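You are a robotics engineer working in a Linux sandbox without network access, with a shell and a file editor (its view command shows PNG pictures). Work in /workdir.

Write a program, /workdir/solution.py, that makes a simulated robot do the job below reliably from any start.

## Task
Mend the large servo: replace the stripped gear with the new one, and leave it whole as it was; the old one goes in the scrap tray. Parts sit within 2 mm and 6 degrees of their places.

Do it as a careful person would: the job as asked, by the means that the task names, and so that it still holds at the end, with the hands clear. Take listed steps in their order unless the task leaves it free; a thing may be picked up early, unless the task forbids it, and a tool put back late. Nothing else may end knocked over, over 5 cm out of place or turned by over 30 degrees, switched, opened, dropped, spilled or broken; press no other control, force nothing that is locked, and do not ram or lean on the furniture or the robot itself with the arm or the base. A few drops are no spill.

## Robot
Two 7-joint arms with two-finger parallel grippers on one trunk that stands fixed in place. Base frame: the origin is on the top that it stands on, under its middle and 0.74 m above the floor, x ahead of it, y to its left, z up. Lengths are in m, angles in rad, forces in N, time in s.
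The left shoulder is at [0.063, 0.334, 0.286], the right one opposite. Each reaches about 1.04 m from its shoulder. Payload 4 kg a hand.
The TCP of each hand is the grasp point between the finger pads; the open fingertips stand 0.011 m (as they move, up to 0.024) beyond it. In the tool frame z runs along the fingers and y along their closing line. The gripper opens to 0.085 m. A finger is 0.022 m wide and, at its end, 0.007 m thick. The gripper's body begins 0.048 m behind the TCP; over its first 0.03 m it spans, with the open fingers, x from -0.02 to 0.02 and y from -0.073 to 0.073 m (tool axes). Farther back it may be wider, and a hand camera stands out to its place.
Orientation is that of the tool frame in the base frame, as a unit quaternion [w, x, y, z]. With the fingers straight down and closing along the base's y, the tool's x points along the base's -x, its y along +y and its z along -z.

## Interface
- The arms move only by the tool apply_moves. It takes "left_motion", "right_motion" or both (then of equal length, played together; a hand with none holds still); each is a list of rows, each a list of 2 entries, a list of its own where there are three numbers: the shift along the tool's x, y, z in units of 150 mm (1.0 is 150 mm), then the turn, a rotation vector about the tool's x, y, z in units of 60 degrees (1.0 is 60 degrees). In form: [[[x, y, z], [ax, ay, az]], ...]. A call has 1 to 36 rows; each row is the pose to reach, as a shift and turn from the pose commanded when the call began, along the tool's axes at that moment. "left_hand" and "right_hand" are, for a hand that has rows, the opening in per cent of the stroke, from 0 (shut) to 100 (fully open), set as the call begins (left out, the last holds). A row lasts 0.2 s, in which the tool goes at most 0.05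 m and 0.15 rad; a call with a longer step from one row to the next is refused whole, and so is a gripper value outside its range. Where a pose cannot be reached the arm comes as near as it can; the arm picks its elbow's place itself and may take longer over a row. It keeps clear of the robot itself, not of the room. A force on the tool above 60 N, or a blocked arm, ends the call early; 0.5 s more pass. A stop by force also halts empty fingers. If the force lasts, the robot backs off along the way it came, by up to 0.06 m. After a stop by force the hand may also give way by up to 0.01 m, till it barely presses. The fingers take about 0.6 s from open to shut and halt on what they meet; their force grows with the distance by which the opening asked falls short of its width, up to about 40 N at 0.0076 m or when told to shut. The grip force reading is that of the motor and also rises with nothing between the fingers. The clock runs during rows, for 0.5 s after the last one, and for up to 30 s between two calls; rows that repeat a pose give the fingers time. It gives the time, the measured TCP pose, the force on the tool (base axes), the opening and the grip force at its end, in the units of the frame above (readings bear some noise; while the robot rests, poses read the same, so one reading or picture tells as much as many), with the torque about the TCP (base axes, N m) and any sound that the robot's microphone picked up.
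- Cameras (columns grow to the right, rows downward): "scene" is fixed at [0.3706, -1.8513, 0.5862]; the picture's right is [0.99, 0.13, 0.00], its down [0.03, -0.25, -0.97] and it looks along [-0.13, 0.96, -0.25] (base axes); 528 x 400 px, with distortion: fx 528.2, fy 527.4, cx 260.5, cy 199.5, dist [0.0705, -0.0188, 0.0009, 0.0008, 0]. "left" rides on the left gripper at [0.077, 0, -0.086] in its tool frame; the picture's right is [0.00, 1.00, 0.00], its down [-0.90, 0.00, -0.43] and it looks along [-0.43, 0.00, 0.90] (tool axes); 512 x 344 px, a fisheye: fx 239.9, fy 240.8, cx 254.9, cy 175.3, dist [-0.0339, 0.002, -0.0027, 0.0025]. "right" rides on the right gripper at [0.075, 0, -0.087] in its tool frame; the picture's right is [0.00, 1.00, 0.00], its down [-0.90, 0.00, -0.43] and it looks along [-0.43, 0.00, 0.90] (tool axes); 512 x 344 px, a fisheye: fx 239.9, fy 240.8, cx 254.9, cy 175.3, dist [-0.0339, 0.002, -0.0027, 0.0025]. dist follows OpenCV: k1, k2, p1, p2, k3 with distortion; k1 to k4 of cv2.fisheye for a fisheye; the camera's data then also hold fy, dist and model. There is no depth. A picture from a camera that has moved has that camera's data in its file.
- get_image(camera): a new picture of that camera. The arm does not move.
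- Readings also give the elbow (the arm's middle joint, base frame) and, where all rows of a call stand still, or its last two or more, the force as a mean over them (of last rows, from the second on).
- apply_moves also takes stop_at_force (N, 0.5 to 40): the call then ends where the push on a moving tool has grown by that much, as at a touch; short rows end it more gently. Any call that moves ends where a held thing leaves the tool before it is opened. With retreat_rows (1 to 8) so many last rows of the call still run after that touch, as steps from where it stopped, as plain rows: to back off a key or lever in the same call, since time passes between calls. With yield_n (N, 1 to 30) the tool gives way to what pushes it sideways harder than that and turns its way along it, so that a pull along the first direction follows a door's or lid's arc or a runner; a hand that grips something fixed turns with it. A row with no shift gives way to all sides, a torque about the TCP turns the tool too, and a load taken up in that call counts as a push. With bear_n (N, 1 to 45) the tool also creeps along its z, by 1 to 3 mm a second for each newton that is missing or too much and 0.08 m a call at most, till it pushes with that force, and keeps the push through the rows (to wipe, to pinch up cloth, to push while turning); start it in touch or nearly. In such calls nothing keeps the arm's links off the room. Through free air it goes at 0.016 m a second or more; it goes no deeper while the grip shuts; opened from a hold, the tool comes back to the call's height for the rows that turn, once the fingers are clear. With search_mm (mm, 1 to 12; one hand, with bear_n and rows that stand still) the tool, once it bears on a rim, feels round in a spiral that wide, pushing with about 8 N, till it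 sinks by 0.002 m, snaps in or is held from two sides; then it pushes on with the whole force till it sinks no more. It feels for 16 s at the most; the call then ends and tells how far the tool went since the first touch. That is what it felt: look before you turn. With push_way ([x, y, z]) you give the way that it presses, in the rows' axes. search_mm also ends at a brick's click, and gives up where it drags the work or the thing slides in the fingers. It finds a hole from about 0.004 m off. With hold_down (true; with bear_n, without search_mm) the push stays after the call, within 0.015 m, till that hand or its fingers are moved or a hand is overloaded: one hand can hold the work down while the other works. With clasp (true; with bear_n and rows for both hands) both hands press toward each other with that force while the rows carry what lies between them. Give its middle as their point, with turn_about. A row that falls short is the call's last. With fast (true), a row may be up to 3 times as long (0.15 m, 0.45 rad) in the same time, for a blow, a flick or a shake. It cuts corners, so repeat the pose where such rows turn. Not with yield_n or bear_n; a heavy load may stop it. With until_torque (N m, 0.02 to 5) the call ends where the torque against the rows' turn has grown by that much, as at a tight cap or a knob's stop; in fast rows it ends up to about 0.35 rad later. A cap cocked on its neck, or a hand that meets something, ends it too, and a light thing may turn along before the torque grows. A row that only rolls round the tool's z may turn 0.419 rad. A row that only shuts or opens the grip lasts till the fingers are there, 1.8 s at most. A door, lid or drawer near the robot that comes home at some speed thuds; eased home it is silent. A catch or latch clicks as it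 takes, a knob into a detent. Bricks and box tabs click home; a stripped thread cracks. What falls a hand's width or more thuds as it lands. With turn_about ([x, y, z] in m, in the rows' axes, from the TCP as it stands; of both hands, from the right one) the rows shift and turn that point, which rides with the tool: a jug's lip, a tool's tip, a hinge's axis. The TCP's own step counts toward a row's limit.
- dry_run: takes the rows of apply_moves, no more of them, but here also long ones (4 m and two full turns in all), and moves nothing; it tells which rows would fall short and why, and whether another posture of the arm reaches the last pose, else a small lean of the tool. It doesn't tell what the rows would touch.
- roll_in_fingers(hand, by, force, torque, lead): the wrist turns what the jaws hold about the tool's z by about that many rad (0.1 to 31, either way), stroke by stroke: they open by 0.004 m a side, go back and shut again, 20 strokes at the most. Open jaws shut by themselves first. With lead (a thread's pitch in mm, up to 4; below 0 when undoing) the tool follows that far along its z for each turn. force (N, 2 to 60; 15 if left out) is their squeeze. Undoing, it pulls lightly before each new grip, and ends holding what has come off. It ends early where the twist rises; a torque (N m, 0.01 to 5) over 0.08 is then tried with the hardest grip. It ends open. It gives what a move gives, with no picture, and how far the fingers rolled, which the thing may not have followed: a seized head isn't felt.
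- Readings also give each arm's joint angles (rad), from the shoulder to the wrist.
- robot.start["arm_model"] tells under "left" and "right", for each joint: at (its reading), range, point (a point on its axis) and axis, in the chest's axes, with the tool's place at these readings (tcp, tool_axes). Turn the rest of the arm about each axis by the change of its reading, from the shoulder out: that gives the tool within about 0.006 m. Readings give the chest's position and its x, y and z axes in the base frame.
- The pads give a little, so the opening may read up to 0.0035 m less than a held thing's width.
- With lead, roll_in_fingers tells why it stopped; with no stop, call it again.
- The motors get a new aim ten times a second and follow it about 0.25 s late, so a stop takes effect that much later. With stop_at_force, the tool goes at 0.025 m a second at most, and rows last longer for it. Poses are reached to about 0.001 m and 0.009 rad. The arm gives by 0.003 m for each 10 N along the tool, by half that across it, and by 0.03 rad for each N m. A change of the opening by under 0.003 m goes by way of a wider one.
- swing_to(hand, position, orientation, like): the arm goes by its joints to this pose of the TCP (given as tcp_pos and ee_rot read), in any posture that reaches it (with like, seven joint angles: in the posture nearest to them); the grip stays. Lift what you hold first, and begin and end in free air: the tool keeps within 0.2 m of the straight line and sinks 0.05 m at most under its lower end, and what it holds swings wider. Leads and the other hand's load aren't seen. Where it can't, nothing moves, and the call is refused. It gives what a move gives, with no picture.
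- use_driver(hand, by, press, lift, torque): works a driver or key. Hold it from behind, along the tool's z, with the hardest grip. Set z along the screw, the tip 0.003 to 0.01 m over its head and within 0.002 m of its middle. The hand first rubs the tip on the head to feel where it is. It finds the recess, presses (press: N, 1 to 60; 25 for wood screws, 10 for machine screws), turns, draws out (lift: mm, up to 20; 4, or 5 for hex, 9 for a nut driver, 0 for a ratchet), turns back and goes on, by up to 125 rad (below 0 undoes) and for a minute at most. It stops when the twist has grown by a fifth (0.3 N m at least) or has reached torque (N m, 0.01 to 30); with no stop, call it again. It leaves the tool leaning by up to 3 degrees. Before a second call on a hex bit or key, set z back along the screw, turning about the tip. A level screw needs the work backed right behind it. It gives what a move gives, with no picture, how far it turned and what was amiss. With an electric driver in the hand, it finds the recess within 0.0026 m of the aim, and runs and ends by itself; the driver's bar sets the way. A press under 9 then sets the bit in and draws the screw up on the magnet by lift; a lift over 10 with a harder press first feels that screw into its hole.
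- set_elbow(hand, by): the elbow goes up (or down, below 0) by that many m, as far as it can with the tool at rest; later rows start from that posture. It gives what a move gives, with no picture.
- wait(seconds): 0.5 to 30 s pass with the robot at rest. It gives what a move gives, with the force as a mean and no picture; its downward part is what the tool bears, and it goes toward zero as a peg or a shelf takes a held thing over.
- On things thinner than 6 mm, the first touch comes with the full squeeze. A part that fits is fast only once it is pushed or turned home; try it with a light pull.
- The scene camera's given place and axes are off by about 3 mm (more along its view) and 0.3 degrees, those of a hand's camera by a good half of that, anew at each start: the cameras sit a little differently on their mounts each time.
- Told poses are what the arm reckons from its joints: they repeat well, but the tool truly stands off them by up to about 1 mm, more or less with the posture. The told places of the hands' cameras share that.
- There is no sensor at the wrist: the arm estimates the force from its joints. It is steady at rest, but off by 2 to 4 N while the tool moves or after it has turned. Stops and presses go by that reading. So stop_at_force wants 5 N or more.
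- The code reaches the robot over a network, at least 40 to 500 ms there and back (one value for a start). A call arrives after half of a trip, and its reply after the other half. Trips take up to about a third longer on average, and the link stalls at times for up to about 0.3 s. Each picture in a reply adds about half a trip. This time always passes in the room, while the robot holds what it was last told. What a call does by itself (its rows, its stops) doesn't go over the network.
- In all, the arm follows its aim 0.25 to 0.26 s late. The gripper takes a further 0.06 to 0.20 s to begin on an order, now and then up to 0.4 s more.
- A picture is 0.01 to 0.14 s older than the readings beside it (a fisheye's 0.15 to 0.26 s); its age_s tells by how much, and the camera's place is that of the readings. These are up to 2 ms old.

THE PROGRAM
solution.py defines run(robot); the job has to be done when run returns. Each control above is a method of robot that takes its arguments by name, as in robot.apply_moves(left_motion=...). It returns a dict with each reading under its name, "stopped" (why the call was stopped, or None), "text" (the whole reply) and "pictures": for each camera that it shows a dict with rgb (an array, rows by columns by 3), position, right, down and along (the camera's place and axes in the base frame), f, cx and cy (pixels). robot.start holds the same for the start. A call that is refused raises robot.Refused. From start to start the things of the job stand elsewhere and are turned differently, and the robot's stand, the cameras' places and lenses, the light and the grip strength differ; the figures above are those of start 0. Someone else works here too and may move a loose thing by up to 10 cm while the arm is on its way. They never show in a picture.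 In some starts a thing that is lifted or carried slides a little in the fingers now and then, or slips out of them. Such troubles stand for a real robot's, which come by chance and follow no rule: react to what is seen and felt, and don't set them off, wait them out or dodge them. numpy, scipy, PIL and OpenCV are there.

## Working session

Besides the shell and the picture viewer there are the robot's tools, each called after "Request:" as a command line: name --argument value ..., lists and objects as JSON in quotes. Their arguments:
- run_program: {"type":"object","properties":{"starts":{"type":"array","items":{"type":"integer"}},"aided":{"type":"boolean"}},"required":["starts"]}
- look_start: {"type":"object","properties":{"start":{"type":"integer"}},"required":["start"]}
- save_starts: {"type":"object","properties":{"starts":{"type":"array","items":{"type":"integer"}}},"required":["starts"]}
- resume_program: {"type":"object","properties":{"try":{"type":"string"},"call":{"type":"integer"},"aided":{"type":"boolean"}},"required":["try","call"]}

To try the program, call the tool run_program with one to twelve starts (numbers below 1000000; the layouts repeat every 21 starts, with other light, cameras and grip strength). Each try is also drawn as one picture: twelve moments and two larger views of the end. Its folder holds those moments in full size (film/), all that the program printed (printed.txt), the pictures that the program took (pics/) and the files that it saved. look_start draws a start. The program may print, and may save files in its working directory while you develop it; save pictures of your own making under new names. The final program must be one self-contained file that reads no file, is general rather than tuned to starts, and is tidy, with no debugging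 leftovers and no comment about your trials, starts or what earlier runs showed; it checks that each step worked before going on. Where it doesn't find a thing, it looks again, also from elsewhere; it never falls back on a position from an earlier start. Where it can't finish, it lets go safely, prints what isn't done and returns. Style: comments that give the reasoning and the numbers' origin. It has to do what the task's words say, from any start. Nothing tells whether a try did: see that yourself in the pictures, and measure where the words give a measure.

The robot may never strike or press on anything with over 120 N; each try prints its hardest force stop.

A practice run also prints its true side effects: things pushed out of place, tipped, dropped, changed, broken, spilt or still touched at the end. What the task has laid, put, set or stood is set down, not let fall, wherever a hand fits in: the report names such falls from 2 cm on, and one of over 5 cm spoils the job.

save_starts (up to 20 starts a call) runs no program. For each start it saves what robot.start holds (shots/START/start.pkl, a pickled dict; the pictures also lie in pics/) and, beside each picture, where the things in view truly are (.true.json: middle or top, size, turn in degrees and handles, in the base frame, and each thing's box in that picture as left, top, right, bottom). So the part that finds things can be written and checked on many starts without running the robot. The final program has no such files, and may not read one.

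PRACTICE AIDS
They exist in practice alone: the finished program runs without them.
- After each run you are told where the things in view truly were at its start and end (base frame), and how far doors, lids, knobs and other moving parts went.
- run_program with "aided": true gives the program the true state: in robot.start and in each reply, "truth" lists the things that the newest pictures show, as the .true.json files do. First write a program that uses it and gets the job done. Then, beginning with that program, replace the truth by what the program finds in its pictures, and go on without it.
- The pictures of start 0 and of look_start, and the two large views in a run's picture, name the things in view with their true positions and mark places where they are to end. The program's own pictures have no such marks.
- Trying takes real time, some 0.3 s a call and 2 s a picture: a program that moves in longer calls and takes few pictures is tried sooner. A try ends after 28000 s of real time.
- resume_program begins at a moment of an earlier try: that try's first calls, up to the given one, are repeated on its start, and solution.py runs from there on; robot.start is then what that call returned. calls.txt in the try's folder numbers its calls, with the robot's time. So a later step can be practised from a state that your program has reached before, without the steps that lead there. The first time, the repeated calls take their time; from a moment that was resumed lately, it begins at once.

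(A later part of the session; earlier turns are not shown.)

Request:
run_program --starts '[6396,6397,6398,6399,6400,6401,6402,6403,6404,6405,6406,6407]'

```text
start 6396: the program ran to its end; ended at 337 s after 220 calls; force stops 0; side effects: none; picture: runs/053_start6396/film.png
truly, at the start (base frame, m): new gear middle [0.056, 0.134, 0.014], turned 162.0 degrees; gear cover middle [0.127, 0.08, 0.062], turned -90.0 degrees; drive wheel middle [0.127, 0.064, 0.086], turned -90.0 degrees; scrap top [0.144, -0.131, 0.004], turned -71.0 degrees; leaflet middle [0.366, 0.165, 0.133], turned -82.0 degrees; trackball ball middle [0.261, -0.119, 0.025], turned 173.0 degrees; small dish middle [0.261, -0.119, 0.011], turned -91.0 degrees; scrap tray middle [0.144, -0.131, 0.012], turned -71.0 degrees; small dish middle [0.177, 0.47, 0.011], turned -90.0 degrees; position card middle [0.416, -0.385, 0.124], turned -90.0 degrees; puzzle piece middle [0.167, 0.568, 0.009], turned 179.0 degrees
truly, at the end (base frame, m): gear cover middle [0.127, 0.08, 0.062], turned -90.0 degrees; drive wheel middle [0.127, 0.065, 0.086], turned -90.0 degrees; stripped gear middle [0.145, -0.131, 0.012], turned -149.0 degrees; scrap top [0.144, -0.131, 0.004], turned -71.0 degrees; position card middle [0.416, -0.385, 0.124], turned -90.0 degrees; puzzle piece middle [0.167, 0.665, 0.009], turned -88.0 degrees; puzzle piece middle [0.167, 0.568, 0.009], turned 179.0 degrees; puzzle piece middle [0.027, 0.665, 0.009], turned -93.0 degrees; puzzle piece middle [0.027, 0.568, 0.009], turned -1.0 degrees; small dish middle [0.177, 0.47, 0.011], turned -90.0 degrees; puzzle piece middle [0.027, 0.471, 0.009], turned -177.0 degrees
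The servo is mended, and the stripped gear lies in the scrap tray.

start 6397: the program ran to its end; ended at 295 s after 194 calls; force stops 0; side effects: none; picture: runs/053_start6397/film.png
truly, at the start (base frame, m): new gear middle [0.045, 0.107, 0.008], turned 153.0 degrees; gear cover middle [0.177, 0.03, 0.062], turned -90.0 degrees; drive wheel middle [0.177, 0.014, 0.086], turned -90.0 degrees; scrap top [0.167, -0.166, 0.004], turned -88.0 degrees; leaflet middle [0.468, 0.121, 0.133], turned -73.0 degrees; trackball ball middle [0.321, -0.179, 0.025], turned 170.0 degrees; small dish middle [0.321, -0.179, 0.011], turned -93.0 degrees; position card middle [0.466, -0.435, 0.124], turned -90.0 degrees; small dish middle [0.227, 0.42, 0.011], turned -90.0 degrees; scrap tray middle [0.167, -0.166, 0.012], turned -88.0 degrees
truly, at the end (base frame, m): gear cover middle [0.177, 0.03, 0.062], turned -91.0 degrees; drive wheel middle [0.177, 0.014, 0.086], turned -90.0 degrees; stripped gear middle [0.166, -0.166, 0.012], turned -149.0 degrees; scrap top [0.167, -0.166, 0.004], turned -88.0 degrees; position card middle [0.466, -0.435, 0.124], turned -90.0 degrees; puzzle piece middle [0.217, 0.615, 0.009], turned -88.0 degrees; puzzle piece middle [0.077, 0.615, 0.009], turned -93.0 degrees; puzzle piece middle [0.217, 0.518, 0.009], turned 179.0 degrees; puzzle piece middle [0.077, 0.518, 0.009], turned -1.0 degrees; puzzle piece middle [0.077, 0.421, 0.009], turned -177.0 degrees; small dish middle [0.227, 0.42, 0.011], turned -90.0 degrees; trackball ball middle [0.321, -0.179, 0.025], turned 170.0 degrees
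The servo is mended, and the stripped gear lies in the scrap tray.

start 6398: the program ran to its end; ended at 287 s after 189 calls; force stops 0; side effects: none; picture: runs/053_start6398/film.png
truly, at the start (base frame, m): new gear middle [0.087, 0.057, 0.008], turned -173.0 degrees; gear cover middle [0.177, 0.03, 0.062], turned -90.0 degrees; drive wheel middle [0.177, 0.014, 0.086], turned -90.0 degrees; scrap top [0.091, -0.123, 0.004], turned -94.0 degrees; leaflet middle [0.472, 0.001, 0.133], turned -88.0 degrees; trackball ball middle [0.182, -0.254, 0.025], turned -161.0 degrees; gear holder middle [0.189, 0.208, 0.011], turned -90.0 degrees; small dish middle [0.182, -0.254, 0.011], turned -64.0 degrees; position card middle [0.466, -0.435, 0.124], turned -90.0 degrees; scrap tray middle [0.091, -0.123, 0.012], turned -94.0 degrees
truly, at the end (base frame, m): gear cover middle [0.177, 0.03, 0.062], turned -91.0 degrees; drive wheel middle [0.177, 0.014, 0.086], turned -88.0 degrees; stripped gear middle [0.091, -0.124, 0.012], turned -119.0 degrees; scrap top [0.091, -0.123, 0.004], turned -94.0 degrees; position card middle [0.466, -0.435, 0.124], turned -90.0 degrees; puzzle piece middle [0.217, 0.615, 0.009], turned -88.0 degrees; puzzle piece middle [0.077, 0.615, 0.009], turned -93.0 degrees; puzzle piece middle [0.217, 0.518, 0.009], turned 179.0 degrees; puzzle piece middle [0.077, 0.518, 0.009], turned -1.0 degrees; puzzle piece middle [0.077, 0.421, 0.009], turned -177.0 degrees; small dish middle [0.227, 0.42, 0.011], turned -90.0 degrees; trackball ball middle [0.182, -0.254, 0.025], turned -161.0 degrees; small dish middle [0.182, -0.254, 0.011], turned -64.0 degrees
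The servo is mended, and the stripped gear lies in the scrap tray.

start 6399: the program ran to its end; ended at 399 s after 213 calls; force stops 0; side effects: none; picture: runs/053_start6399/film.png
truly, at the start (base frame, m): new gear middle [0.221, -0.402, 0.008], turned -168.0 degrees; gear cover middle [0.123, -0.23, 0.062], turned 90.0 degrees; drive wheel middle [0.123, -0.214, 0.086], turned 90.0 degrees; scrap top [0.225, -0.061, 0.004], turned 88.0 degrees; puzzle piece middle [0.223, -0.621, 0.009], turned 3.0 degrees; puzzle piece middle [0.223, -0.718, 0.009], turned 179.0 degrees; scrap tray middle [0.225, -0.061, 0.012], turned 88.0 degrees
truly, at the end (base frame, m): gear cover middle [0.123, -0.23, 0.062], turned 90.0 degrees; drive wheel middle [0.123, -0.214, 0.086], turned 90.0 degrees; stripped gear middle [0.226, -0.061, 0.012], turned 60.0 degrees; scrap top [0.225, -0.061, 0.004], turned 88.0 degrees; puzzle piece middle [0.223, -0.718, 0.009], turned 179.0 degrees; puzzle piece middle [0.083, -0.718, 0.009], turned -1.0 degrees; puzzle piece middle [0.223, -0.621, 0.009], turned 3.0 degrees; small dish middle [0.073, -0.62, 0.011], turned 90.0 degrees; puzzle piece middle [0.223, -0.815, 0.009], turned 87.0 degrees; puzzle piece middle [0.083, -0.815, 0.009], turned 92.0 degrees
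Trying again: the output gear slipped out of the fingers.
The servo is mended, and the stripped gear lies in the scrap tray.

start 6400: the program ran to its end; ended at 367 s after 199 calls; force stops 0; side effects: none; picture: runs/053_start6400/film.png
truly, at the start (base frame, m): new gear middle [0.167, 0.16, 0.008], turned 30.0 degrees; gear cover middle [0.127, 0.03, 0.062], turned -90.0 degrees; drive wheel middle [0.127, 0.014, 0.086], turned -90.0 degrees; scrap top [0.122, -0.209, 0.004], turned -81.0 degrees; leaflet middle [0.424, 0.043, 0.133], turned -85.0 degrees; trackball ball middle [0.25, -0.225, 0.025], turned -173.0 degrees; small dish middle [0.25, -0.225, 0.011], turned -77.0 degrees; position card middle [0.416, -0.435, 0.124], turned -90.0 degrees; scrap tray middle [0.122, -0.209, 0.012], turned -81.0 degrees
truly, at the end (base frame, m): output gear middle [0.127, 0.015, 0.069], turned -90.0 degrees; gear cover middle [0.127, 0.03, 0.062], turned -90.0 degrees; drive wheel middle [0.127, 0.015, 0.086], turned -89.0 degrees; stripped gear middle [0.121, -0.208, 0.012], turned 28.0 degrees; scrap top [0.122, -0.209, 0.004], turned -81.0 degrees; position card middle [0.416, -0.435, 0.124], turned -90.0 degrees; puzzle piece middle [0.167, 0.615, 0.009], turned -88.0 degrees; puzzle piece middle [0.027, 0.615, 0.009], turned -93.0 degrees; puzzle piece middle [0.167, 0.518, 0.009], turned 179.0 degrees; puzzle piece middle [0.027, 0.518, 0.009], turned -1.0 degrees; small dish middle [0.177, 0.42, 0.011], turned -90.0 degrees; puzzle piece middle [0.027, 0.421, 0.009], turned -177.0 degrees; trackball ball middle [0.25, -0.225, 0.025], turned -173.0 degrees; small dish middle [0.25, -0.225, 0.011], turned -77.0 degrees
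The servo is mended, and the stripped gear lies in the scrap tray.

start 6401: the program ran to its end; ended at 346 s after 206 calls; force stops 0; side effects: none; picture: runs/053_start6401/film.png
truly, at the start (base frame, m): new gear middle [0.094, 0.258, 0.008], turned -14.0 degrees; gear cover middle [0.177, 0.03, 0.062], turned -90.0 degrees; drive wheel middle [0.177, 0.014, 0.086], turned -90.0 degrees; scrap top [0.279, -0.059, 0.004], turned -91.0 degrees; leaflet middle [0.452, 0.073, 0.133], turned -88.0 degrees; scrap tray middle [0.279, -0.059, 0.012], turned -91.0 degrees; trackball ball middle [0.267, -0.24, 0.025], turned 178.0 degrees; small dish middle [0.267, -0.24, 0.011], turned -85.0 degrees; small dish middle [0.227, 0.42, 0.011], turned -90.0 degrees
truly, at the end (base frame, m): gear cover middle [0.177, 0.03, 0.062], turned -89.0 degrees; drive wheel middle [0.177, 0.014, 0.086], turned -91.0 degrees; stripped gear middle [0.278, -0.059, 0.012], turned -122.0 degrees; scrap top [0.279, -0.059, 0.004], turned -91.0 degrees; position card middle [0.466, -0.435, 0.124], turned -90.0 degrees; puzzle piece middle [0.217, 0.615, 0.009], turned -88.0 degrees; puzzle piece middle [0.077, 0.615, 0.009], turned -93.0 degrees; puzzle piece middle [0.217, 0.518, 0.009], turned 179.0 degrees; puzzle piece middle [0.077, 0.518, 0.009], turned -1.0 degrees; puzzle piece middle [0.077, 0.421, 0.009], turned -177.0 degrees; small dish middle [0.227, 0.42, 0.011], turned -90.0 degrees; trackball ball middle [0.267, -0.24, 0.025], turned 178.0 degrees; small dish middle [0.267, -0.24, 0.011], turned -85.0 degrees
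The servo is mended, and the stripped gear lies in the scrap tray.

start 6402: the program ran to its end; ended at 337 s after 207 calls; force stops 0; side effects: none; picture: runs/053_start6402/film.png
truly, at the start (base frame, m): new gear middle [0.223, 0.136, 0.02], turned 96.0 degrees; gear cover middle [0.177, 0.03, 0.062], turned -90.0 degrees; drive wheel middle [0.177, 0.014, 0.086], turned -90.0 degrees; scrap top [0.077, -0.162, 0.004], turned -83.0 degrees; leaflet middle [0.49, 0.097, 0.133], turned -88.0 degrees; trackball ball middle [0.205, -0.116, 0.025], turned 163.0 degrees; position card middle [0.466, -0.435, 0.124], turned -90.0 degrees; small dish middle [0.205, -0.116, 0.011], turned -100.0 degrees; gear holder middle [0.221, 0.185, 0.011], turned -57.0 degrees; small dish middle [0.227, 0.42, 0.011], turned -90.0 degrees; scrap tray middle [0.077, -0.162, 0.012], turned -83.0 degrees
truly, at the end (base frame, m): new gear middle [0.177, 0.033, 0.06], turned -159.0 degrees; gear cover middle [0.177, 0.03, 0.062], turned -90.0 degrees; drive wheel middle [0.177, 0.015, 0.086], turned -90.0 degrees; stripped gear middle [0.074, -0.142, 0.012], turned -119.0 degrees; scrap top [0.077, -0.162, 0.004], turned -83.0 degrees; position card middle [0.466, -0.435, 0.124], turned -90.0 degrees; puzzle piece middle [0.217, 0.615, 0.009], turned -88.0 degrees; puzzle piece middle [0.077, 0.615, 0.009], turned -93.0 degrees; puzzle piece middle [0.217, 0.518, 0.009], turned 179.0 degrees; puzzle piece middle [0.077, 0.518, 0.009], turned -1.0 degrees; puzzle piece middle [0.077, 0.421, 0.009], turned -177.0 degrees; small dish middle [0.227, 0.42, 0.011], turned -90.0 degrees
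The servo is mended, and the stripped gear lies in the scrap tray.

start 6403: the program ran to its end; ended at 311 s after 194 calls; force stops 0; side effects: none; picture: runs/053_start6403/film.png
truly, at the start (base frame, m): new gear middle [0.252, 0.128, 0.008], turned -12.0 degrees; gear cover middle [0.177, 0.08, 0.062], turned -90.0 degrees; drive wheel middle [0.177, 0.065, 0.086], turned -90.0 degrees; scrap top [0.127, -0.073, 0.004], turned -85.0 degrees; leaflet middle [0.486, 0.084, 0.133], turned -92.0 degrees; trackball ball middle [0.252, -0.093, 0.025], turned -177.0 degrees; small dish middle [0.252, -0.093, 0.011], turned -80.0 degrees; small dish middle [0.227, 0.47, 0.011], turned -90.0 degrees; scrap tray middle [0.127, -0.073, 0.012], turned -85.0 degrees; puzzle piece middle [0.217, 0.568, 0.009], turned 179.0 degrees; position card middle [0.466, -0.385, 0.124], turned -90.0 degrees
truly, at the end (base frame, m): new gear middle [0.177, 0.083, 0.06], turned -12.0 degrees; gear cover middle [0.177, 0.08, 0.062], turned -91.0 degrees; drive wheel middle [0.177, 0.065, 0.086], turned -90.0 degrees; stripped gear middle [0.128, -0.073, 0.012], turned 180.0 degrees; scrap top [0.127, -0.073, 0.004], turned -85.0 degrees; position card middle [0.466, -0.385, 0.124], turned -90.0 degrees; puzzle piece middle [0.217, 0.665, 0.009], turned -88.0 degrees; puzzle piece middle [0.077, 0.665, 0.009], turned -93.0 degrees; puzzle piece middle [0.217, 0.568, 0.009], turned 179.0 degrees; puzzle piece middle [0.077, 0.568, 0.009], turned -1.0 degrees; puzzle piece middle [0.077, 0.471, 0.009], turned -177.0 degrees; small dish middle [0.227, 0.47, 0.011], turned -90.0 degrees
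The servo is mended, and the stripped gear lies in the scrap tray.

start 6404: the program ran to its end; ended at 373 s after 224 calls; force stops 0; side effects: none; picture: runs/053_start6404/film.png
truly, at the start (base frame, m): new gear middle [0.123, -0.041, 0.008], turned 69.0 degrees; gear cover middle [0.177, 0.03, 0.062], turned -90.0 degrees; drive wheel middle [0.177, 0.014, 0.086], turned -90.0 degrees; scrap top [0.061, -0.151, 0.004], turned -97.0 degrees; leaflet middle [0.435, 0.141, 0.133], turned -79.0 degrees; position card middle [0.466, -0.435, 0.124], turned -90.0 degrees; trackball ball middle [0.203, -0.267, 0.025], turned 134.0 degrees; small dish middle [0.203, -0.267, 0.011], turned -129.0 degrees
truly, at the end (base frame, m): new gear middle [0.177, 0.033, 0.06], turned 129.0 degrees; gear cover middle [0.177, 0.03, 0.062], turned -90.0 degrees; drive wheel middle [0.177, 0.014, 0.086], turned -90.0 degrees; stripped gear middle [0.064, -0.132, 0.012], turned -120.0 degrees; scrap top [0.061, -0.151, 0.004], turned -97.0 degrees; position card middle [0.466, -0.435, 0.124], turned -90.0 degrees; puzzle piece middle [0.217, 0.615, 0.009], turned -88.0 degrees; puzzle piece middle [0.077, 0.615, 0.009], turned -93.0 degrees; puzzle piece middle [0.217, 0.518, 0.009], turned 179.0 degrees; puzzle piece middle [0.077, 0.518, 0.009], turned -1.0 degrees; puzzle piece middle [0.077, 0.421, 0.009], turned -177.0 degrees; small dish middle [0.227, 0.42, 0.011], turned -90.0 degrees; trackball ball middle [0.203, -0.267, 0.025], turned 134.0 degrees; small dish middle [0.203, -0.267, 0.011], turned -129.0 degrees
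Trying again: the output gear is no longer where it was.
The servo is mended, and the stripped gear lies in the scrap tray.

start 6405: the program ran to its end; ended at 459 s after 242 calls; force stops 0; side effects: none; picture: runs/053_start6405/film.png
truly, at the start (base frame, m): new gear middle [0.071, -0.227, 0.012], turned 65.0 degrees; gear cover middle [0.123, -0.23, 0.062], turned 90.0 degrees; drive wheel middle [0.123, -0.214, 0.086], turned 90.0 degrees; scrap top [0.262, -0.112, 0.004], turned 114.0 degrees; puzzle piece middle [0.223, -0.621, 0.009], turned 3.0 degrees; gear holder middle [0.214, -0.41, 0.011], turned 84.0 degrees; scrap tray middle [0.262, -0.112, 0.012], turned 114.0 degrees; puzzle piece middle [0.223, -0.718, 0.009], turned 179.0 degrees
truly, at the end (base frame, m): gear cover middle [0.123, -0.23, 0.062], turned 90.0 degrees; drive wheel middle [0.123, -0.215, 0.086], turned 90.0 degrees; stripped gear middle [0.262, -0.112, 0.012], turned 60.0 degrees; scrap top [0.262, -0.112, 0.004], turned 114.0 degrees; puzzle piece middle [0.223, -0.718, 0.009], turned 179.0 degrees; puzzle piece middle [0.083, -0.718, 0.009], turned -1.0 degrees; puzzle piece middle [0.223, -0.621, 0.009], turned 3.0 degrees; small dish middle [0.073, -0.62, 0.011], turned 90.0 degrees; puzzle piece middle [0.223, -0.815, 0.009], turned 87.0 degrees; puzzle piece middle [0.083, -0.815, 0.009], turned 92.0 degrees; gear holder middle [0.214, -0.41, 0.011], turned 84.0 degrees
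The servo is mended, and the stripped gear lies in the scrap tray.

start 6406: the program ran to its end; ended at 344 s after 200 calls; force stops 0; side effects: none; picture: runs/053_start6406/film.png
truly, at the start (base frame, m): new gear middle [0.161, 0.321, 0.008], turned 45.0 degrees; gear cover middle [0.177, 0.03, 0.062], turned -90.0 degrees; drive wheel middle [0.177, 0.014, 0.086], turned -90.0 degrees; scrap top [0.275, -0.013, 0.004], turned 92.0 degrees; leaflet middle [0.504, 0.001, 0.133], turned -94.0 degrees; scrap tray middle [0.275, -0.013, 0.012], turned 92.0 degrees; small dish middle [0.227, 0.42, 0.011], turned -90.0 degrees; trackball ball middle [0.238, -0.247, 0.025], turned 179.0 degrees
truly, at the end (base frame, m): new gear middle [0.177, 0.033, 0.06], turned 0.0 degrees; gear cover middle [0.177, 0.03, 0.062], turned -90.0 degrees; drive wheel middle [0.177, 0.015, 0.086], turned -90.0 degrees; stripped gear middle [0.274, -0.013, 0.012], turned -150.0 degrees; scrap top [0.275, -0.013, 0.004], turned 92.0 degrees; position card middle [0.466, -0.435, 0.124], turned -90.0 degrees; puzzle piece middle [0.217, 0.615, 0.009], turned -88.0 degrees; puzzle piece middle [0.077, 0.615, 0.009], turned -93.0 degrees; puzzle piece middle [0.217, 0.518, 0.009], turned 179.0 degrees; puzzle piece middle [0.077, 0.518, 0.009], turned -1.0 degrees; puzzle piece middle [0.077, 0.421, 0.009], turned -177.0 degrees; small dish middle [0.227, 0.42, 0.011], turned -90.0 degrees; trackball ball middle [0.238, -0.247, 0.025], turned 179.0 degrees; small dish middle [0.238, -0.247, 0.011], turned -84.0 degrees
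The servo is mended, and the stripped gear lies in the scrap tray.

start 6407: the program ran to its end; ended at 391 s after 198 calls; force stops 0; side effects: none; picture: runs/053_start6407/film.png
truly, at the start (base frame, m): new gear middle [0.266, 0.554, 0.008], turned -84.0 degrees; gear cover middle [0.173, 0.52, 0.062], turned 90.0 degrees; drive wheel middle [0.173, 0.536, 0.086], turned 90.0 degrees; scrap top [0.093, 0.598, 0.004], turned 62.0 degrees; puzzle piece middle [0.273, 0.032, 0.009], turned 179.0 degrees; trackball ball middle [0.099, 0.749, 0.025], turned 16.0 degrees; puzzle piece middle [0.273, -0.065, 0.009], turned 87.0 degrees; puzzle piece middle [0.273, 0.129, 0.009], turned 3.0 degrees; small dish middle [0.099, 0.749, 0.011], turned 113.0 degrees; puzzle piece middle [0.133, 0.032, 0.009], turned -1.0 degrees; scrap tray middle [0.093, 0.598, 0.012], turned 62.0 degrees; puzzle piece middle [0.133, -0.065, 0.009], turned 92.0 degrees; small dish middle [0.123, 0.13, 0.011], turned 90.0 degrees; position card middle [-0.116, 0.985, 0.124], turned 90.0 degrees; gear holder middle [0.22, 0.323, 0.011], turned 117.0 degrees
truly, at the end (base frame, m): gear cover middle [0.173, 0.52, 0.062], turned 90.0 degrees; drive wheel middle [0.173, 0.535, 0.086], turned 90.0 degrees; stripped gear middle [0.095, 0.598, 0.012], turned 30.0 degrees; scrap top [0.093, 0.598, 0.004], turned 62.0 degrees; trackball ball middle [0.099, 0.749, 0.025], turned 16.0 degrees; small dish middle [0.099, 0.749, 0.011], turned 113.0 degrees; scrap tray middle [0.093, 0.598, 0.012], turned 62.0 degrees; leaflet middle [-0.119, 0.442, 0.133], turned 84.0 degrees; puzzle piece middle [0.273, -0.065, 0.009], turned 87.0 degrees
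The servo is mended, and the stripped gear lies in the scrap tray.
```

```bash
cd /workdir; cat dev/final.py; python3 dev/final.py /tmp/f.png runs/053_*
```

```text
"""final.py out.png run... : per run three crops: gear train before the cover goes on, closed servo, tray"""
import sys,glob,json,numpy as np
from PIL import Image, ImageDraw
def proj(c,p):
    v=np.array([c['right'],c['down'],c['along']])@(np.array(p)-c['position']); a=np.hypot(*v[:2]); t=np.arctan2(a,v[2])
    s=t*np.polyval(np.r_[c['dist'][::-1],1],t*t)/a
    return c['cx']+c['f']*v[0]*s, c['cy']+c['fy']*v[1]*s, np.linalg.norm(v)
def true(n,name):
    for f in glob.glob(f'shots/{n%21}/**/*.true.json',recursive=True):
        d=json.load(open(f)); d=d if isinstance(d,list) else d.get('things',d.get('truth'))
        for t in d:
            if t['name'].startswith(name): return t.get('centre') or t.get('middle') or t.get('top')
def crop(f,q,half,S):
    c=json.load(open(f[:-3]+'json')); u,v,d=proj(c,q); h=240*half/d
    return Image.open(f).convert('RGB').crop((int(u-h),int(v-h),int(u+h),int(v+h))).resize((S,S),Image.LANCZOS)
def score(im):
    a=np.array(im).astype(float); S=len(a); a=a[S//4:3*S//4,S//4:3*S//4]; r,g,b=a.transpose(2,0,1)
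    brass=((r>1.15*g)&(g>1.7*b)&(r>60)&(r<1.8*g)).mean(); red=((r>2*g)&(r>70)).mean(); white=(a.min(2)>150).mean()
    return min(brass,.08)+min(white,.05)-2*red
runs=sys.argv[2:]; S=170; W=Image.new('RGB',(6*S,((len(runs)+5)//6)*3*S))
for i,r in enumerate(runs):
    n=int(r.split('start')[1]); p=true(n,'gear cover'); fs=sorted(glob.glob(r+'/pics/*.png'))
    ims=[max((crop(f,p,.045,S) for f in fs[-8:-4]),key=score),crop(fs[-3],p,.05,S)]
    im=Image.open(fs[-1]).convert('RGB').crop((106,0,406,300)).resize((S,S),Image.LANCZOS); ims.append(im)
    for j,im in enumerate(ims):
        ImageDraw.Draw(im).text((3,3),f'{n}',fill='yellow'); W.paste(im,((i%6)*S,(i//6)*3*S+j*S))
W.save(sys.argv[1])
```

View /tmp/f.png

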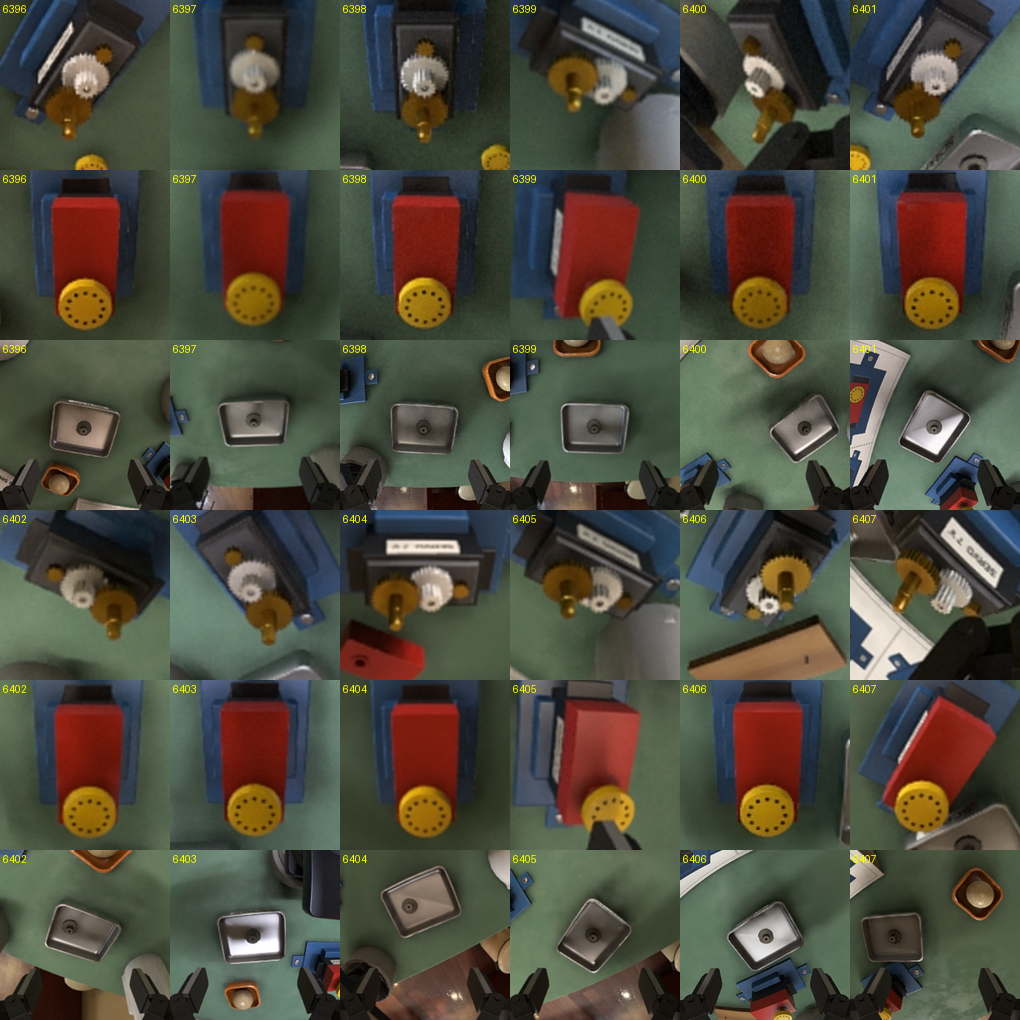

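Request:
run_program --starts '[6408,6409,6410,6411,6412,6413,6414,6415,6416,6417,6418,6422]'

```text
start 6408: the program ran to its end; ended at 387 s after 198 calls; force stops 0; side effects: none; picture: runs/054_start6408/film.png
truly, at the start (base frame, m): new gear middle [0.119, 0.22, 0.02], turned -101.0 degrees; gear cover middle [0.177, 0.03, 0.062], turned -90.0 degrees; drive wheel middle [0.177, 0.014, 0.086], turned -90.0 degrees; scrap top [0.067, -0.151, 0.004], turned -92.0 degrees; leaflet middle [0.461, 0.106, 0.133], turned -91.0 degrees; trackball ball middle [0.246, -0.151, 0.025], turned 167.0 degrees; small dish middle [0.246, -0.151, 0.011], turned -96.0 degrees; small dish middle [0.227, 0.42, 0.011], turned -90.0 degrees; position card middle [0.466, -0.435, 0.124], turned -90.0 degrees
truly, at the end (base frame, m): new gear middle [0.177, 0.033, 0.06], turned -10.0 degrees; gear cover middle [0.177, 0.03, 0.062], turned -90.0 degrees; drive wheel middle [0.177, 0.015, 0.086], turned -90.0 degrees; stripped gear middle [0.067, -0.15, 0.012], turned -120.0 degrees; scrap top [0.067, -0.151, 0.004], turned -92.0 degrees; position card middle [0.466, -0.435, 0.124], turned -90.0 degrees; puzzle piece middle [0.217, 0.615, 0.009], turned -88.0 degrees; puzzle piece middle [0.077, 0.615, 0.009], turned -93.0 degrees; puzzle piece middle [0.217, 0.518, 0.009], turned 179.0 degrees; puzzle piece middle [0.077, 0.518, 0.009], turned -1.0 degrees; puzzle piece middle [0.077, 0.421, 0.009], turned -177.0 degrees; small dish middle [0.227, 0.42, 0.011], turned -90.0 degrees
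The servo is mended, and the stripped gear lies in the scrap tray.

start 6409: the program ran to its end; ended at 342 s after 189 calls; force stops 0; side effects: none; picture: runs/054_start6409/film.png
truly, at the start (base frame, m): new gear middle [0.258, -0.01, 0.008], turned 113.0 degrees; gear cover middle [0.177, 0.03, 0.062], turned -90.0 degrees; drive wheel middle [0.177, 0.014, 0.086], turned -90.0 degrees; scrap top [0.198, -0.187, 0.004], turned -79.0 degrees; leaflet middle [0.499, 0.025, 0.133], turned -90.0 degrees; trackball ball middle [0.327, -0.087, 0.025], turned 179.0 degrees; position card middle [0.466, -0.435, 0.124], turned -90.0 degrees; small dish middle [0.327, -0.087, 0.011], turned -84.0 degrees; scrap tray middle [0.198, -0.187, 0.012], turned -79.0 degrees
truly, at the end (base frame, m): new gear middle [0.177, 0.033, 0.06], turned 128.0 degrees; gear cover middle [0.177, 0.03, 0.062], turned -91.0 degrees; drive wheel middle [0.177, 0.015, 0.086], turned -90.0 degrees; stripped gear middle [0.198, -0.187, 0.012], turned -150.0 degrees; scrap top [0.198, -0.187, 0.004], turned -79.0 degrees; position card middle [0.466, -0.435, 0.124], turned -90.0 degrees; puzzle piece middle [0.217, 0.615, 0.009], turned -88.0 degrees; puzzle piece middle [0.077, 0.615, 0.009], turned -93.0 degrees; puzzle piece middle [0.217, 0.518, 0.009], turned 179.0 degrees; puzzle piece middle [0.077, 0.518, 0.009], turned -1.0 degrees; puzzle piece middle [0.077, 0.421, 0.009], turned -177.0 degrees; small dish middle [0.227, 0.42, 0.011], turned -90.0 degrees
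The servo is mended, and the stripped gear lies in the scrap tray.

start 6410: the program ran to its end; ended at 361 s after 202 calls; force stops 0; side effects: none; picture: runs/054_start6410/film.png
truly, at the start (base frame, m): new gear middle [0.217, 0.014, 0.008], turned 166.0 degrees; gear cover middle [0.127, 0.03, 0.062], turned -90.0 degrees; drive wheel middle [0.127, 0.014, 0.086], turned -90.0 degrees; scrap top [0.099, -0.204, 0.004], turned -54.0 degrees; leaflet middle [0.429, 0.069, 0.133], turned -95.0 degrees; position card middle [0.416, -0.435, 0.124], turned -90.0 degrees; trackball ball middle [0.26, -0.085, 0.025], turned -173.0 degrees; small dish middle [0.26, -0.085, 0.011], turned -76.0 degrees
truly, at the end (base frame, m): new gear middle [0.127, 0.033, 0.06], turned 137.0 degrees; gear cover middle [0.127, 0.03, 0.062], turned -91.0 degrees; drive wheel middle [0.127, 0.015, 0.086], turned -90.0 degrees; stripped gear middle [0.106, -0.199, 0.012], turned 13.0 degrees; scrap top [0.099, -0.204, 0.004], turned -54.0 degrees; position card middle [0.416, -0.435, 0.124], turned -90.0 degrees; puzzle piece middle [0.167, 0.615, 0.009], turned -88.0 degrees; puzzle piece middle [0.027, 0.615, 0.009], turned -93.0 degrees; puzzle piece middle [0.027, 0.518, 0.009], turned -1.0 degrees; small dish middle [0.177, 0.42, 0.011], turned -90.0 degrees; puzzle piece middle [0.027, 0.421, 0.009], turned -177.0 degrees
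The servo is mended, and the stripped gear lies in the scrap tray.

start 6411: the program ran to its end; ended at 383 s after 233 calls; force stops 0; side effects: none; picture: runs/054_start6411/film.png
truly, at the start (base frame, m): new gear middle [0.095, -0.154, 0.008], turned 88.0 degrees; gear cover middle [0.123, -0.23, 0.062], turned 90.0 degrees; drive wheel middle [0.123, -0.214, 0.086], turned 90.0 degrees; scrap top [0.135, -0.009, 0.004], turned 65.0 degrees; puzzle piece middle [0.223, -0.621, 0.009], turned 3.0 degrees; gear holder middle [0.248, -0.42, 0.011], turned 130.0 degrees; puzzle piece middle [0.223, -0.718, 0.009], turned 179.0 degrees
truly, at the end (base frame, m): gear cover middle [0.123, -0.23, 0.062], turned 91.0 degrees; drive wheel middle [0.123, -0.214, 0.086], turned 91.0 degrees; stripped gear middle [0.136, -0.009, 0.012], turned 15.0 degrees; scrap top [0.135, -0.009, 0.004], turned 65.0 degrees; puzzle piece middle [0.223, -0.718, 0.009], turned 179.0 degrees; puzzle piece middle [0.083, -0.718, 0.009], turned -1.0 degrees; puzzle piece middle [0.223, -0.621, 0.009], turned 3.0 degrees; small dish middle [0.073, -0.62, 0.011], turned 90.0 degrees; puzzle piece middle [0.223, -0.815, 0.009], turned 87.0 degrees; puzzle piece middle [0.083, -0.815, 0.009], turned 92.0 degrees; gear holder middle [0.248, -0.42, 0.011], turned 130.0 degrees
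Trying again: the output gear is no longer where it was.
The servo is mended, and the stripped gear lies in the scrap tray.

start 6412: the program ran to its end; ended at 335 s after 200 calls; force stops 0; side effects: none; picture: runs/054_start6412/film.png
truly, at the start (base frame, m): new gear middle [0.064, 0.237, 0.008], turned 51.0 degrees; gear cover middle [0.177, 0.03, 0.062], turned -90.0 degrees; drive wheel middle [0.177, 0.014, 0.086], turned -90.0 degrees; scrap top [0.133, -0.146, 0.004], turned -58.0 degrees; trackball ball middle [0.295, -0.176, 0.025], turned 154.0 degrees; leaflet middle [0.366, 0.134, 0.133], turned -91.0 degrees; small dish middle [0.295, -0.176, 0.011], turned -109.0 degrees; scrap tray middle [0.133, -0.146, 0.012], turned -58.0 degrees; position card middle [0.466, -0.435, 0.124], turned -90.0 degrees; small dish middle [0.227, 0.42, 0.011], turned -90.0 degrees
truly, at the end (base frame, m): gear cover middle [0.177, 0.03, 0.062], turned -90.0 degrees; drive wheel middle [0.177, 0.014, 0.086], turned -90.0 degrees; stripped gear middle [0.133, -0.145, 0.012], turned -121.0 degrees; scrap top [0.133, -0.146, 0.004], turned -58.0 degrees; position card middle [0.466, -0.435, 0.124], turned -90.0 degrees; puzzle piece middle [0.217, 0.615, 0.009], turned -88.0 degrees; puzzle piece middle [0.077, 0.615, 0.009], turned -93.0 degrees; puzzle piece middle [0.217, 0.518, 0.009], turned 179.0 degrees; puzzle piece middle [0.077, 0.518, 0.009], turned -1.0 degrees; puzzle piece middle [0.077, 0.421, 0.009], turned -177.0 degrees; small dish middle [0.227, 0.42, 0.011], turned -90.0 degrees
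The servo is mended, and the stripped gear lies in the scrap tray.

start 6413: the program ran to its end; ended at 365 s after 217 calls; force stops 0; side effects: none; picture: runs/054_start6413/film.png
truly, at the start (base frame, m): new gear middle [0.204, 0.071, 0.008], turned -47.0 degrees; gear cover middle [0.127, 0.03, 0.062], turned -90.0 degrees; drive wheel middle [0.127, 0.014, 0.086], turned -90.0 degrees; scrap top [0.11, -0.124, 0.004], turned -65.0 degrees; leaflet middle [0.446, 0.055, 0.133], turned -92.0 degrees; trackball ball middle [0.281, -0.053, 0.025], turned 150.0 degrees; small dish middle [0.281, -0.053, 0.011], turned -113.0 degrees; position card middle [0.416, -0.435, 0.124], turned -90.0 degrees; scrap tray middle [0.11, -0.124, 0.012], turned -65.0 degrees
truly, at the end (base frame, m): new gear middle [0.127, 0.033, 0.06], turned -143.0 degrees; gear cover middle [0.127, 0.03, 0.062], turned -90.0 degrees; drive wheel middle [0.127, 0.015, 0.086], turned -91.0 degrees; stripped gear middle [0.112, -0.123, 0.012], turned -120.0 degrees; scrap top [0.11, -0.124, 0.004], turned -65.0 degrees; position card middle [0.416, -0.435, 0.124], turned -90.0 degrees; puzzle piece middle [0.167, 0.615, 0.009], turned -88.0 degrees; puzzle piece middle [0.027, 0.615, 0.009], turned -93.0 degrees; puzzle piece middle [0.167, 0.518, 0.009], turned 179.0 degrees; puzzle piece middle [0.027, 0.518, 0.009], turned -1.0 degrees; small dish middle [0.177, 0.42, 0.011], turned -90.0 degrees; puzzle piece middle [0.027, 0.421, 0.009], turned -177.0 degrees
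Trying again: the fingers shut to 0.0 mm, which isn't the new gear.
The servo is mended, and the stripped gear lies in the scrap tray.

start 6414: the program ran to its end; ended at 306 s after 194 calls; force stops 0; side effects: none; picture: runs/054_start6414/film.png
truly, at the start (base frame, m): new gear middle [0.224, 0.107, 0.008], turned -107.0 degrees; gear cover middle [0.177, 0.03, 0.062], turned -90.0 degrees; drive wheel middle [0.177, 0.014, 0.086], turned -90.0 degrees; scrap top [0.15, -0.123, 0.004], turned -76.0 degrees; leaflet middle [0.477, 0.06, 0.133], turned -81.0 degrees; trackball ball middle [0.281, -0.236, 0.025], turned -160.0 degrees; small dish middle [0.281, -0.236, 0.011], turned -63.0 degrees; scrap tray middle [0.15, -0.123, 0.012], turned -76.0 degrees; small dish middle [0.227, 0.42, 0.011], turned -90.0 degrees
truly, at the end (base frame, m): new gear middle [0.177, 0.033, 0.06], turned -76.0 degrees; gear cover middle [0.177, 0.03, 0.062], turned -90.0 degrees; drive wheel middle [0.177, 0.014, 0.086], turned -90.0 degrees; stripped gear middle [0.154, -0.102, 0.012], turned -90.0 degrees; scrap top [0.15, -0.123, 0.004], turned -76.0 degrees; position card middle [0.466, -0.435, 0.124], turned -90.0 degrees; puzzle piece middle [0.217, 0.615, 0.009], turned -88.0 degrees; puzzle piece middle [0.077, 0.615, 0.009], turned -93.0 degrees; puzzle piece middle [0.217, 0.518, 0.009], turned 179.0 degrees; puzzle piece middle [0.077, 0.518, 0.009], turned -1.0 degrees; puzzle piece middle [0.077, 0.421, 0.009], turned -177.0 degrees; small dish middle [0.227, 0.42, 0.011], turned -90.0 degrees; trackball ball middle [0.281, -0.236, 0.025], turned -160.0 degrees; small dish middle [0.281, -0.236, 0.011], turned -63.0 degrees
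The servo is mended, and the stripped gear lies in the scrap tray.

start 6415: the program ran to its end; ended at 364 s after 230 calls; force stops 0; side effects: none; picture: runs/054_start6415/film.png
truly, at the start (base frame, m): new gear middle [0.26, 0.147, 0.008], turned 53.0 degrees; gear cover middle [0.177, 0.03, 0.062], turned -90.0 degrees; drive wheel middle [0.177, 0.014, 0.086], turned -90.0 degrees; scrap top [0.181, -0.138, 0.004], turned -100.0 degrees; leaflet middle [0.453, 0.066, 0.133], turned -89.0 degrees; trackball ball middle [0.289, -0.137, 0.025], turned 154.0 degrees; small dish middle [0.289, -0.137, 0.011], turned -109.0 degrees; position card middle [0.466, -0.435, 0.124], turned -90.0 degrees; small dish middle [0.227, 0.42, 0.011], turned -90.0 degrees; scrap tray middle [0.181, -0.138, 0.012], turned -100.0 degrees
truly, at the end (base frame, m): new gear middle [0.177, 0.033, 0.06], turned 74.0 degrees; gear cover middle [0.177, 0.03, 0.062], turned -90.0 degrees; drive wheel middle [0.177, 0.014, 0.086], turned -90.0 degrees; stripped gear middle [0.184, -0.117, 0.012], turned -89.0 degrees; scrap top [0.181, -0.138, 0.004], turned -100.0 degrees; position card middle [0.466, -0.435, 0.124], turned -90.0 degrees; puzzle piece middle [0.217, 0.615, 0.009], turned -88.0 degrees; puzzle piece middle [0.077, 0.615, 0.009], turned -93.0 degrees; puzzle piece middle [0.217, 0.518, 0.009], turned 179.0 degrees; puzzle piece middle [0.077, 0.518, 0.009], turned -1.0 degrees; puzzle piece middle [0.077, 0.421, 0.009], turned -177.0 degrees; small dish middle [0.227, 0.42, 0.011], turned -90.0 degrees
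Trying again: the gear cover is no longer where it was.
The servo is mended, and the stripped gear lies in the scrap tray.

start 6416: the program ran to its end; ended at 376 s after 216 calls; force stops 0; side effects: none; picture: runs/054_start6416/film.png
truly, at the start (base frame, m): new gear middle [0.124, 0.007, 0.011], turned 0.0 degrees; gear cover middle [0.177, 0.03, 0.062], turned -90.0 degrees; drive wheel middle [0.177, 0.014, 0.086], turned -90.0 degrees; scrap top [0.274, 0.076, 0.004], turned -76.0 degrees; leaflet middle [0.449, 0.009, 0.133], turned -89.0 degrees; trackball ball middle [0.24, -0.15, 0.025], turned -177.0 degrees; small dish middle [0.24, -0.15, 0.011], turned -80.0 degrees; scrap tray middle [0.274, 0.076, 0.012], turned -76.0 degrees; position card middle [0.466, -0.435, 0.124], turned -90.0 degrees; small dish middle [0.227, 0.42, 0.011], turned -90.0 degrees; gear holder middle [0.112, 0.186, 0.011], turned -80.0 degrees
truly, at the end (base frame, m): gear cover middle [0.177, 0.03, 0.062], turned -90.0 degrees; drive wheel middle [0.177, 0.014, 0.086], turned -90.0 degrees; stripped gear middle [0.275, 0.076, 0.012], turned -120.0 degrees; scrap top [0.274, 0.076, 0.004], turned -76.0 degrees; position card middle [0.466, -0.435, 0.124], turned -90.0 degrees; puzzle piece middle [0.217, 0.615, 0.009], turned -88.0 degrees; puzzle piece middle [0.077, 0.615, 0.009], turned -93.0 degrees; puzzle piece middle [0.217, 0.518, 0.009], turned 179.0 degrees; puzzle piece middle [0.077, 0.518, 0.009], turned -1.0 degrees; puzzle piece middle [0.077, 0.421, 0.009], turned -177.0 degrees; small dish middle [0.227, 0.42, 0.011], turned -90.0 degrees
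The servo is mended, and the stripped gear lies in the scrap tray.

start 6417: the program ran to its end; ended at 417 s after 224 calls; force stops 0; side effects: none; picture: runs/054_start6417/film.png
truly, at the start (base frame, m): new gear middle [0.056, 0.134, 0.014], turned 162.0 degrees; gear cover middle [0.127, 0.08, 0.062], turned -90.0 degrees; drive wheel middle [0.127, 0.064, 0.086], turned -90.0 degrees; scrap top [0.144, -0.131, 0.004], turned -71.0 degrees; leaflet middle [0.366, 0.165, 0.133], turned -82.0 degrees; trackball ball middle [0.261, -0.119, 0.025], turned 173.0 degrees; small dish middle [0.261, -0.119, 0.011], turned -91.0 degrees; scrap tray middle [0.144, -0.131, 0.012], turned -71.0 degrees
truly, at the end (base frame, m): gear cover middle [0.127, 0.08, 0.062], turned -90.0 degrees; drive wheel middle [0.127, 0.065, 0.086], turned -90.0 degrees; stripped gear middle [0.144, -0.131, 0.012], turned -148.0 degrees; scrap top [0.144, -0.131, 0.004], turned -71.0 degrees; position card middle [0.416, -0.385, 0.124], turned -90.0 degrees; puzzle piece middle [0.167, 0.665, 0.009], turned -88.0 degrees; puzzle piece middle [0.167, 0.568, 0.009], turned 179.0 degrees; puzzle piece middle [0.027, 0.665, 0.009], turned -93.0 degrees; puzzle piece middle [0.027, 0.568, 0.009], turned -1.0 degrees; small dish middle [0.177, 0.47, 0.011], turned -90.0 degrees; puzzle piece middle [0.027, 0.471, 0.009], turned -177.0 degrees
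The servo is mended, and the stripped gear lies in the scrap tray.

start 6418: the program ran to its end; ended at 342 s after 194 calls; force stops 0; side effects: none; picture: runs/054_start6418/film.png
truly, at the start (base frame, m): new gear middle [0.045, 0.107, 0.008], turned 153.0 degrees; gear cover middle [0.177, 0.03, 0.062], turned -90.0 degrees; drive wheel middle [0.177, 0.014, 0.086], turned -90.0 degrees; scrap top [0.167, -0.166, 0.004], turned -88.0 degrees; leaflet middle [0.468, 0.121, 0.133], turned -73.0 degrees; trackball ball middle [0.321, -0.179, 0.025], turned 170.0 degrees; small dish middle [0.321, -0.179, 0.011], turned -93.0 degrees; position card middle [0.466, -0.435, 0.124], turned -90.0 degrees; scrap tray middle [0.167, -0.166, 0.012], turned -88.0 degrees
truly, at the end (base frame, m): new gear middle [0.177, 0.033, 0.06], turned 122.0 degrees; gear cover middle [0.177, 0.03, 0.062], turned -90.0 degrees; drive wheel middle [0.177, 0.014, 0.086], turned -90.0 degrees; stripped gear middle [0.165, -0.166, 0.012], turned -150.0 degrees; scrap top [0.167, -0.166, 0.004], turned -88.0 degrees; position card middle [0.466, -0.435, 0.124], turned -90.0 degrees; puzzle piece middle [0.217, 0.615, 0.009], turned -88.0 degrees; puzzle piece middle [0.077, 0.615, 0.009], turned -93.0 degrees; puzzle piece middle [0.217, 0.518, 0.009], turned 179.0 degrees; puzzle piece middle [0.077, 0.518, 0.009], turned -1.0 degrees; puzzle piece middle [0.077, 0.421, 0.009], turned -177.0 degrees; small dish middle [0.227, 0.42, 0.011], turned -90.0 degrees; trackball ball middle [0.321, -0.179, 0.025], turned 170.0 degrees
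The servo is mended, and the stripped gear lies in the scrap tray.

start 6422: the program ran to its end; ended at 374 s after 204 calls; force stops 0; side effects: none; picture: runs/054_start6422/film.png
truly, at the start (base frame, m): new gear middle [0.094, 0.258, 0.008], turned -14.0 degrees; gear cover middle [0.177, 0.03, 0.062], turned -90.0 degrees; drive wheel middle [0.177, 0.014, 0.086], turned -90.0 degrees; scrap top [0.279, -0.059, 0.004], turned -91.0 degrees; leaflet middle [0.452, 0.073, 0.133], turned -88.0 degrees; scrap tray middle [0.279, -0.059, 0.012], turned -91.0 degrees; trackball ball middle [0.267, -0.24, 0.025], turned 178.0 degrees; small dish middle [0.267, -0.24, 0.011], turned -85.0 degrees; gear holder middle [0.179, 0.249, 0.011], turned -92.0 degrees; position card middle [0.466, -0.435, 0.124], turned -90.0 degrees; small dish middle [0.227, 0.42, 0.011], turned -90.0 degrees
truly, at the end (base frame, m): gear cover middle [0.177, 0.03, 0.062], turned -90.0 degrees; drive wheel middle [0.177, 0.014, 0.086], turned -89.0 degrees; stripped gear middle [0.279, -0.06, 0.012], turned -120.0 degrees; scrap top [0.279, -0.059, 0.004], turned -91.0 degrees; position card middle [0.466, -0.435, 0.124], turned -90.0 degrees; puzzle piece middle [0.217, 0.615, 0.009], turned -88.0 degrees; puzzle piece middle [0.077, 0.615, 0.009], turned -93.0 degrees; puzzle piece middle [0.217, 0.518, 0.009], turned 179.0 degrees; puzzle piece middle [0.077, 0.518, 0.009], turned -1.0 degrees; puzzle piece middle [0.077, 0.421, 0.009], turned -177.0 degrees; small dish middle [0.227, 0.42, 0.011], turned -90.0 degrees; trackball ball middle [0.267, -0.24, 0.025], turned 178.0 degrees; small dish middle [0.267, -0.24, 0.011], turned -85.0 degrees
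The servo is mended, and the stripped gear lies in the scrap tray.
```

```bash
cd /workdir; python3 dev/final.py /tmp/f.png runs/054_*; md5sum solution.py keep/v13.py runs/054_start6422/solution.py; grep -n "^import\|^from" solution.py; grep -n -i "print(\|open(\|trial\|start [0-9]\|debug\|todo" solution.py; python3 -m pyflakes solution.py 2>&1 | head -3
```

```text
fff5183d5c88717d718246fe7a225cfe  solution.py
fff5183d5c88717d718246fe7a225cfe  keep/v13.py
fff5183d5c88717d718246fe7a225cfe  runs/054_start6422/solution.py
14:import contextlib
15:import copy
16:import itertools
17:from collections import namedtuple
19:import cv2
20:import numpy as np
21:from scipy import ndimage
22:from scipy.spatial.transform import Rotation
547:def footprint(points, margin=0.0):
581:        self.indoors = footprint(np.vstack([GRID[self.indoors], points]))
588:            bare = footprint(box(0.3, 0.6, 0, 0) + [0.15, 0, 0])
612:                heights[footprint(thing.pose.apply(thing.corners), 0.025)] = 0
614:                heights[footprint(pillar + cylinder(0.16, 0, 0))] = 0
1653:        free &= np.any(self.scout.bare, 0) | footprint((part.pose or part.last_pose).apply(part.corners), 0.01)
1895:                print(f"Trying again: {trouble}.")
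1933:        print(f"Not done: {line}.")
1935:        print("The servo is mended, and the stripped gear lies in the scrap tray.")
python3.13: No module named pyflakes
```

View /tmp/f.png

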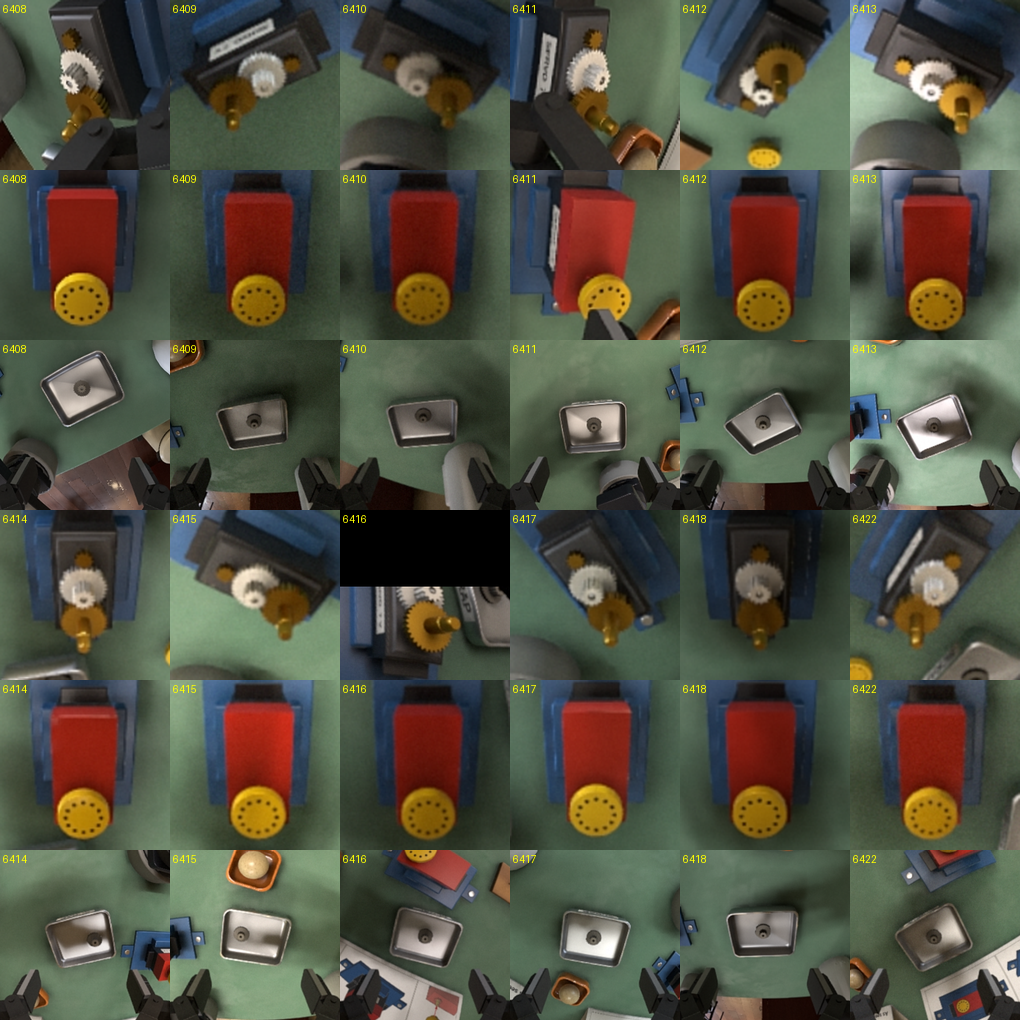

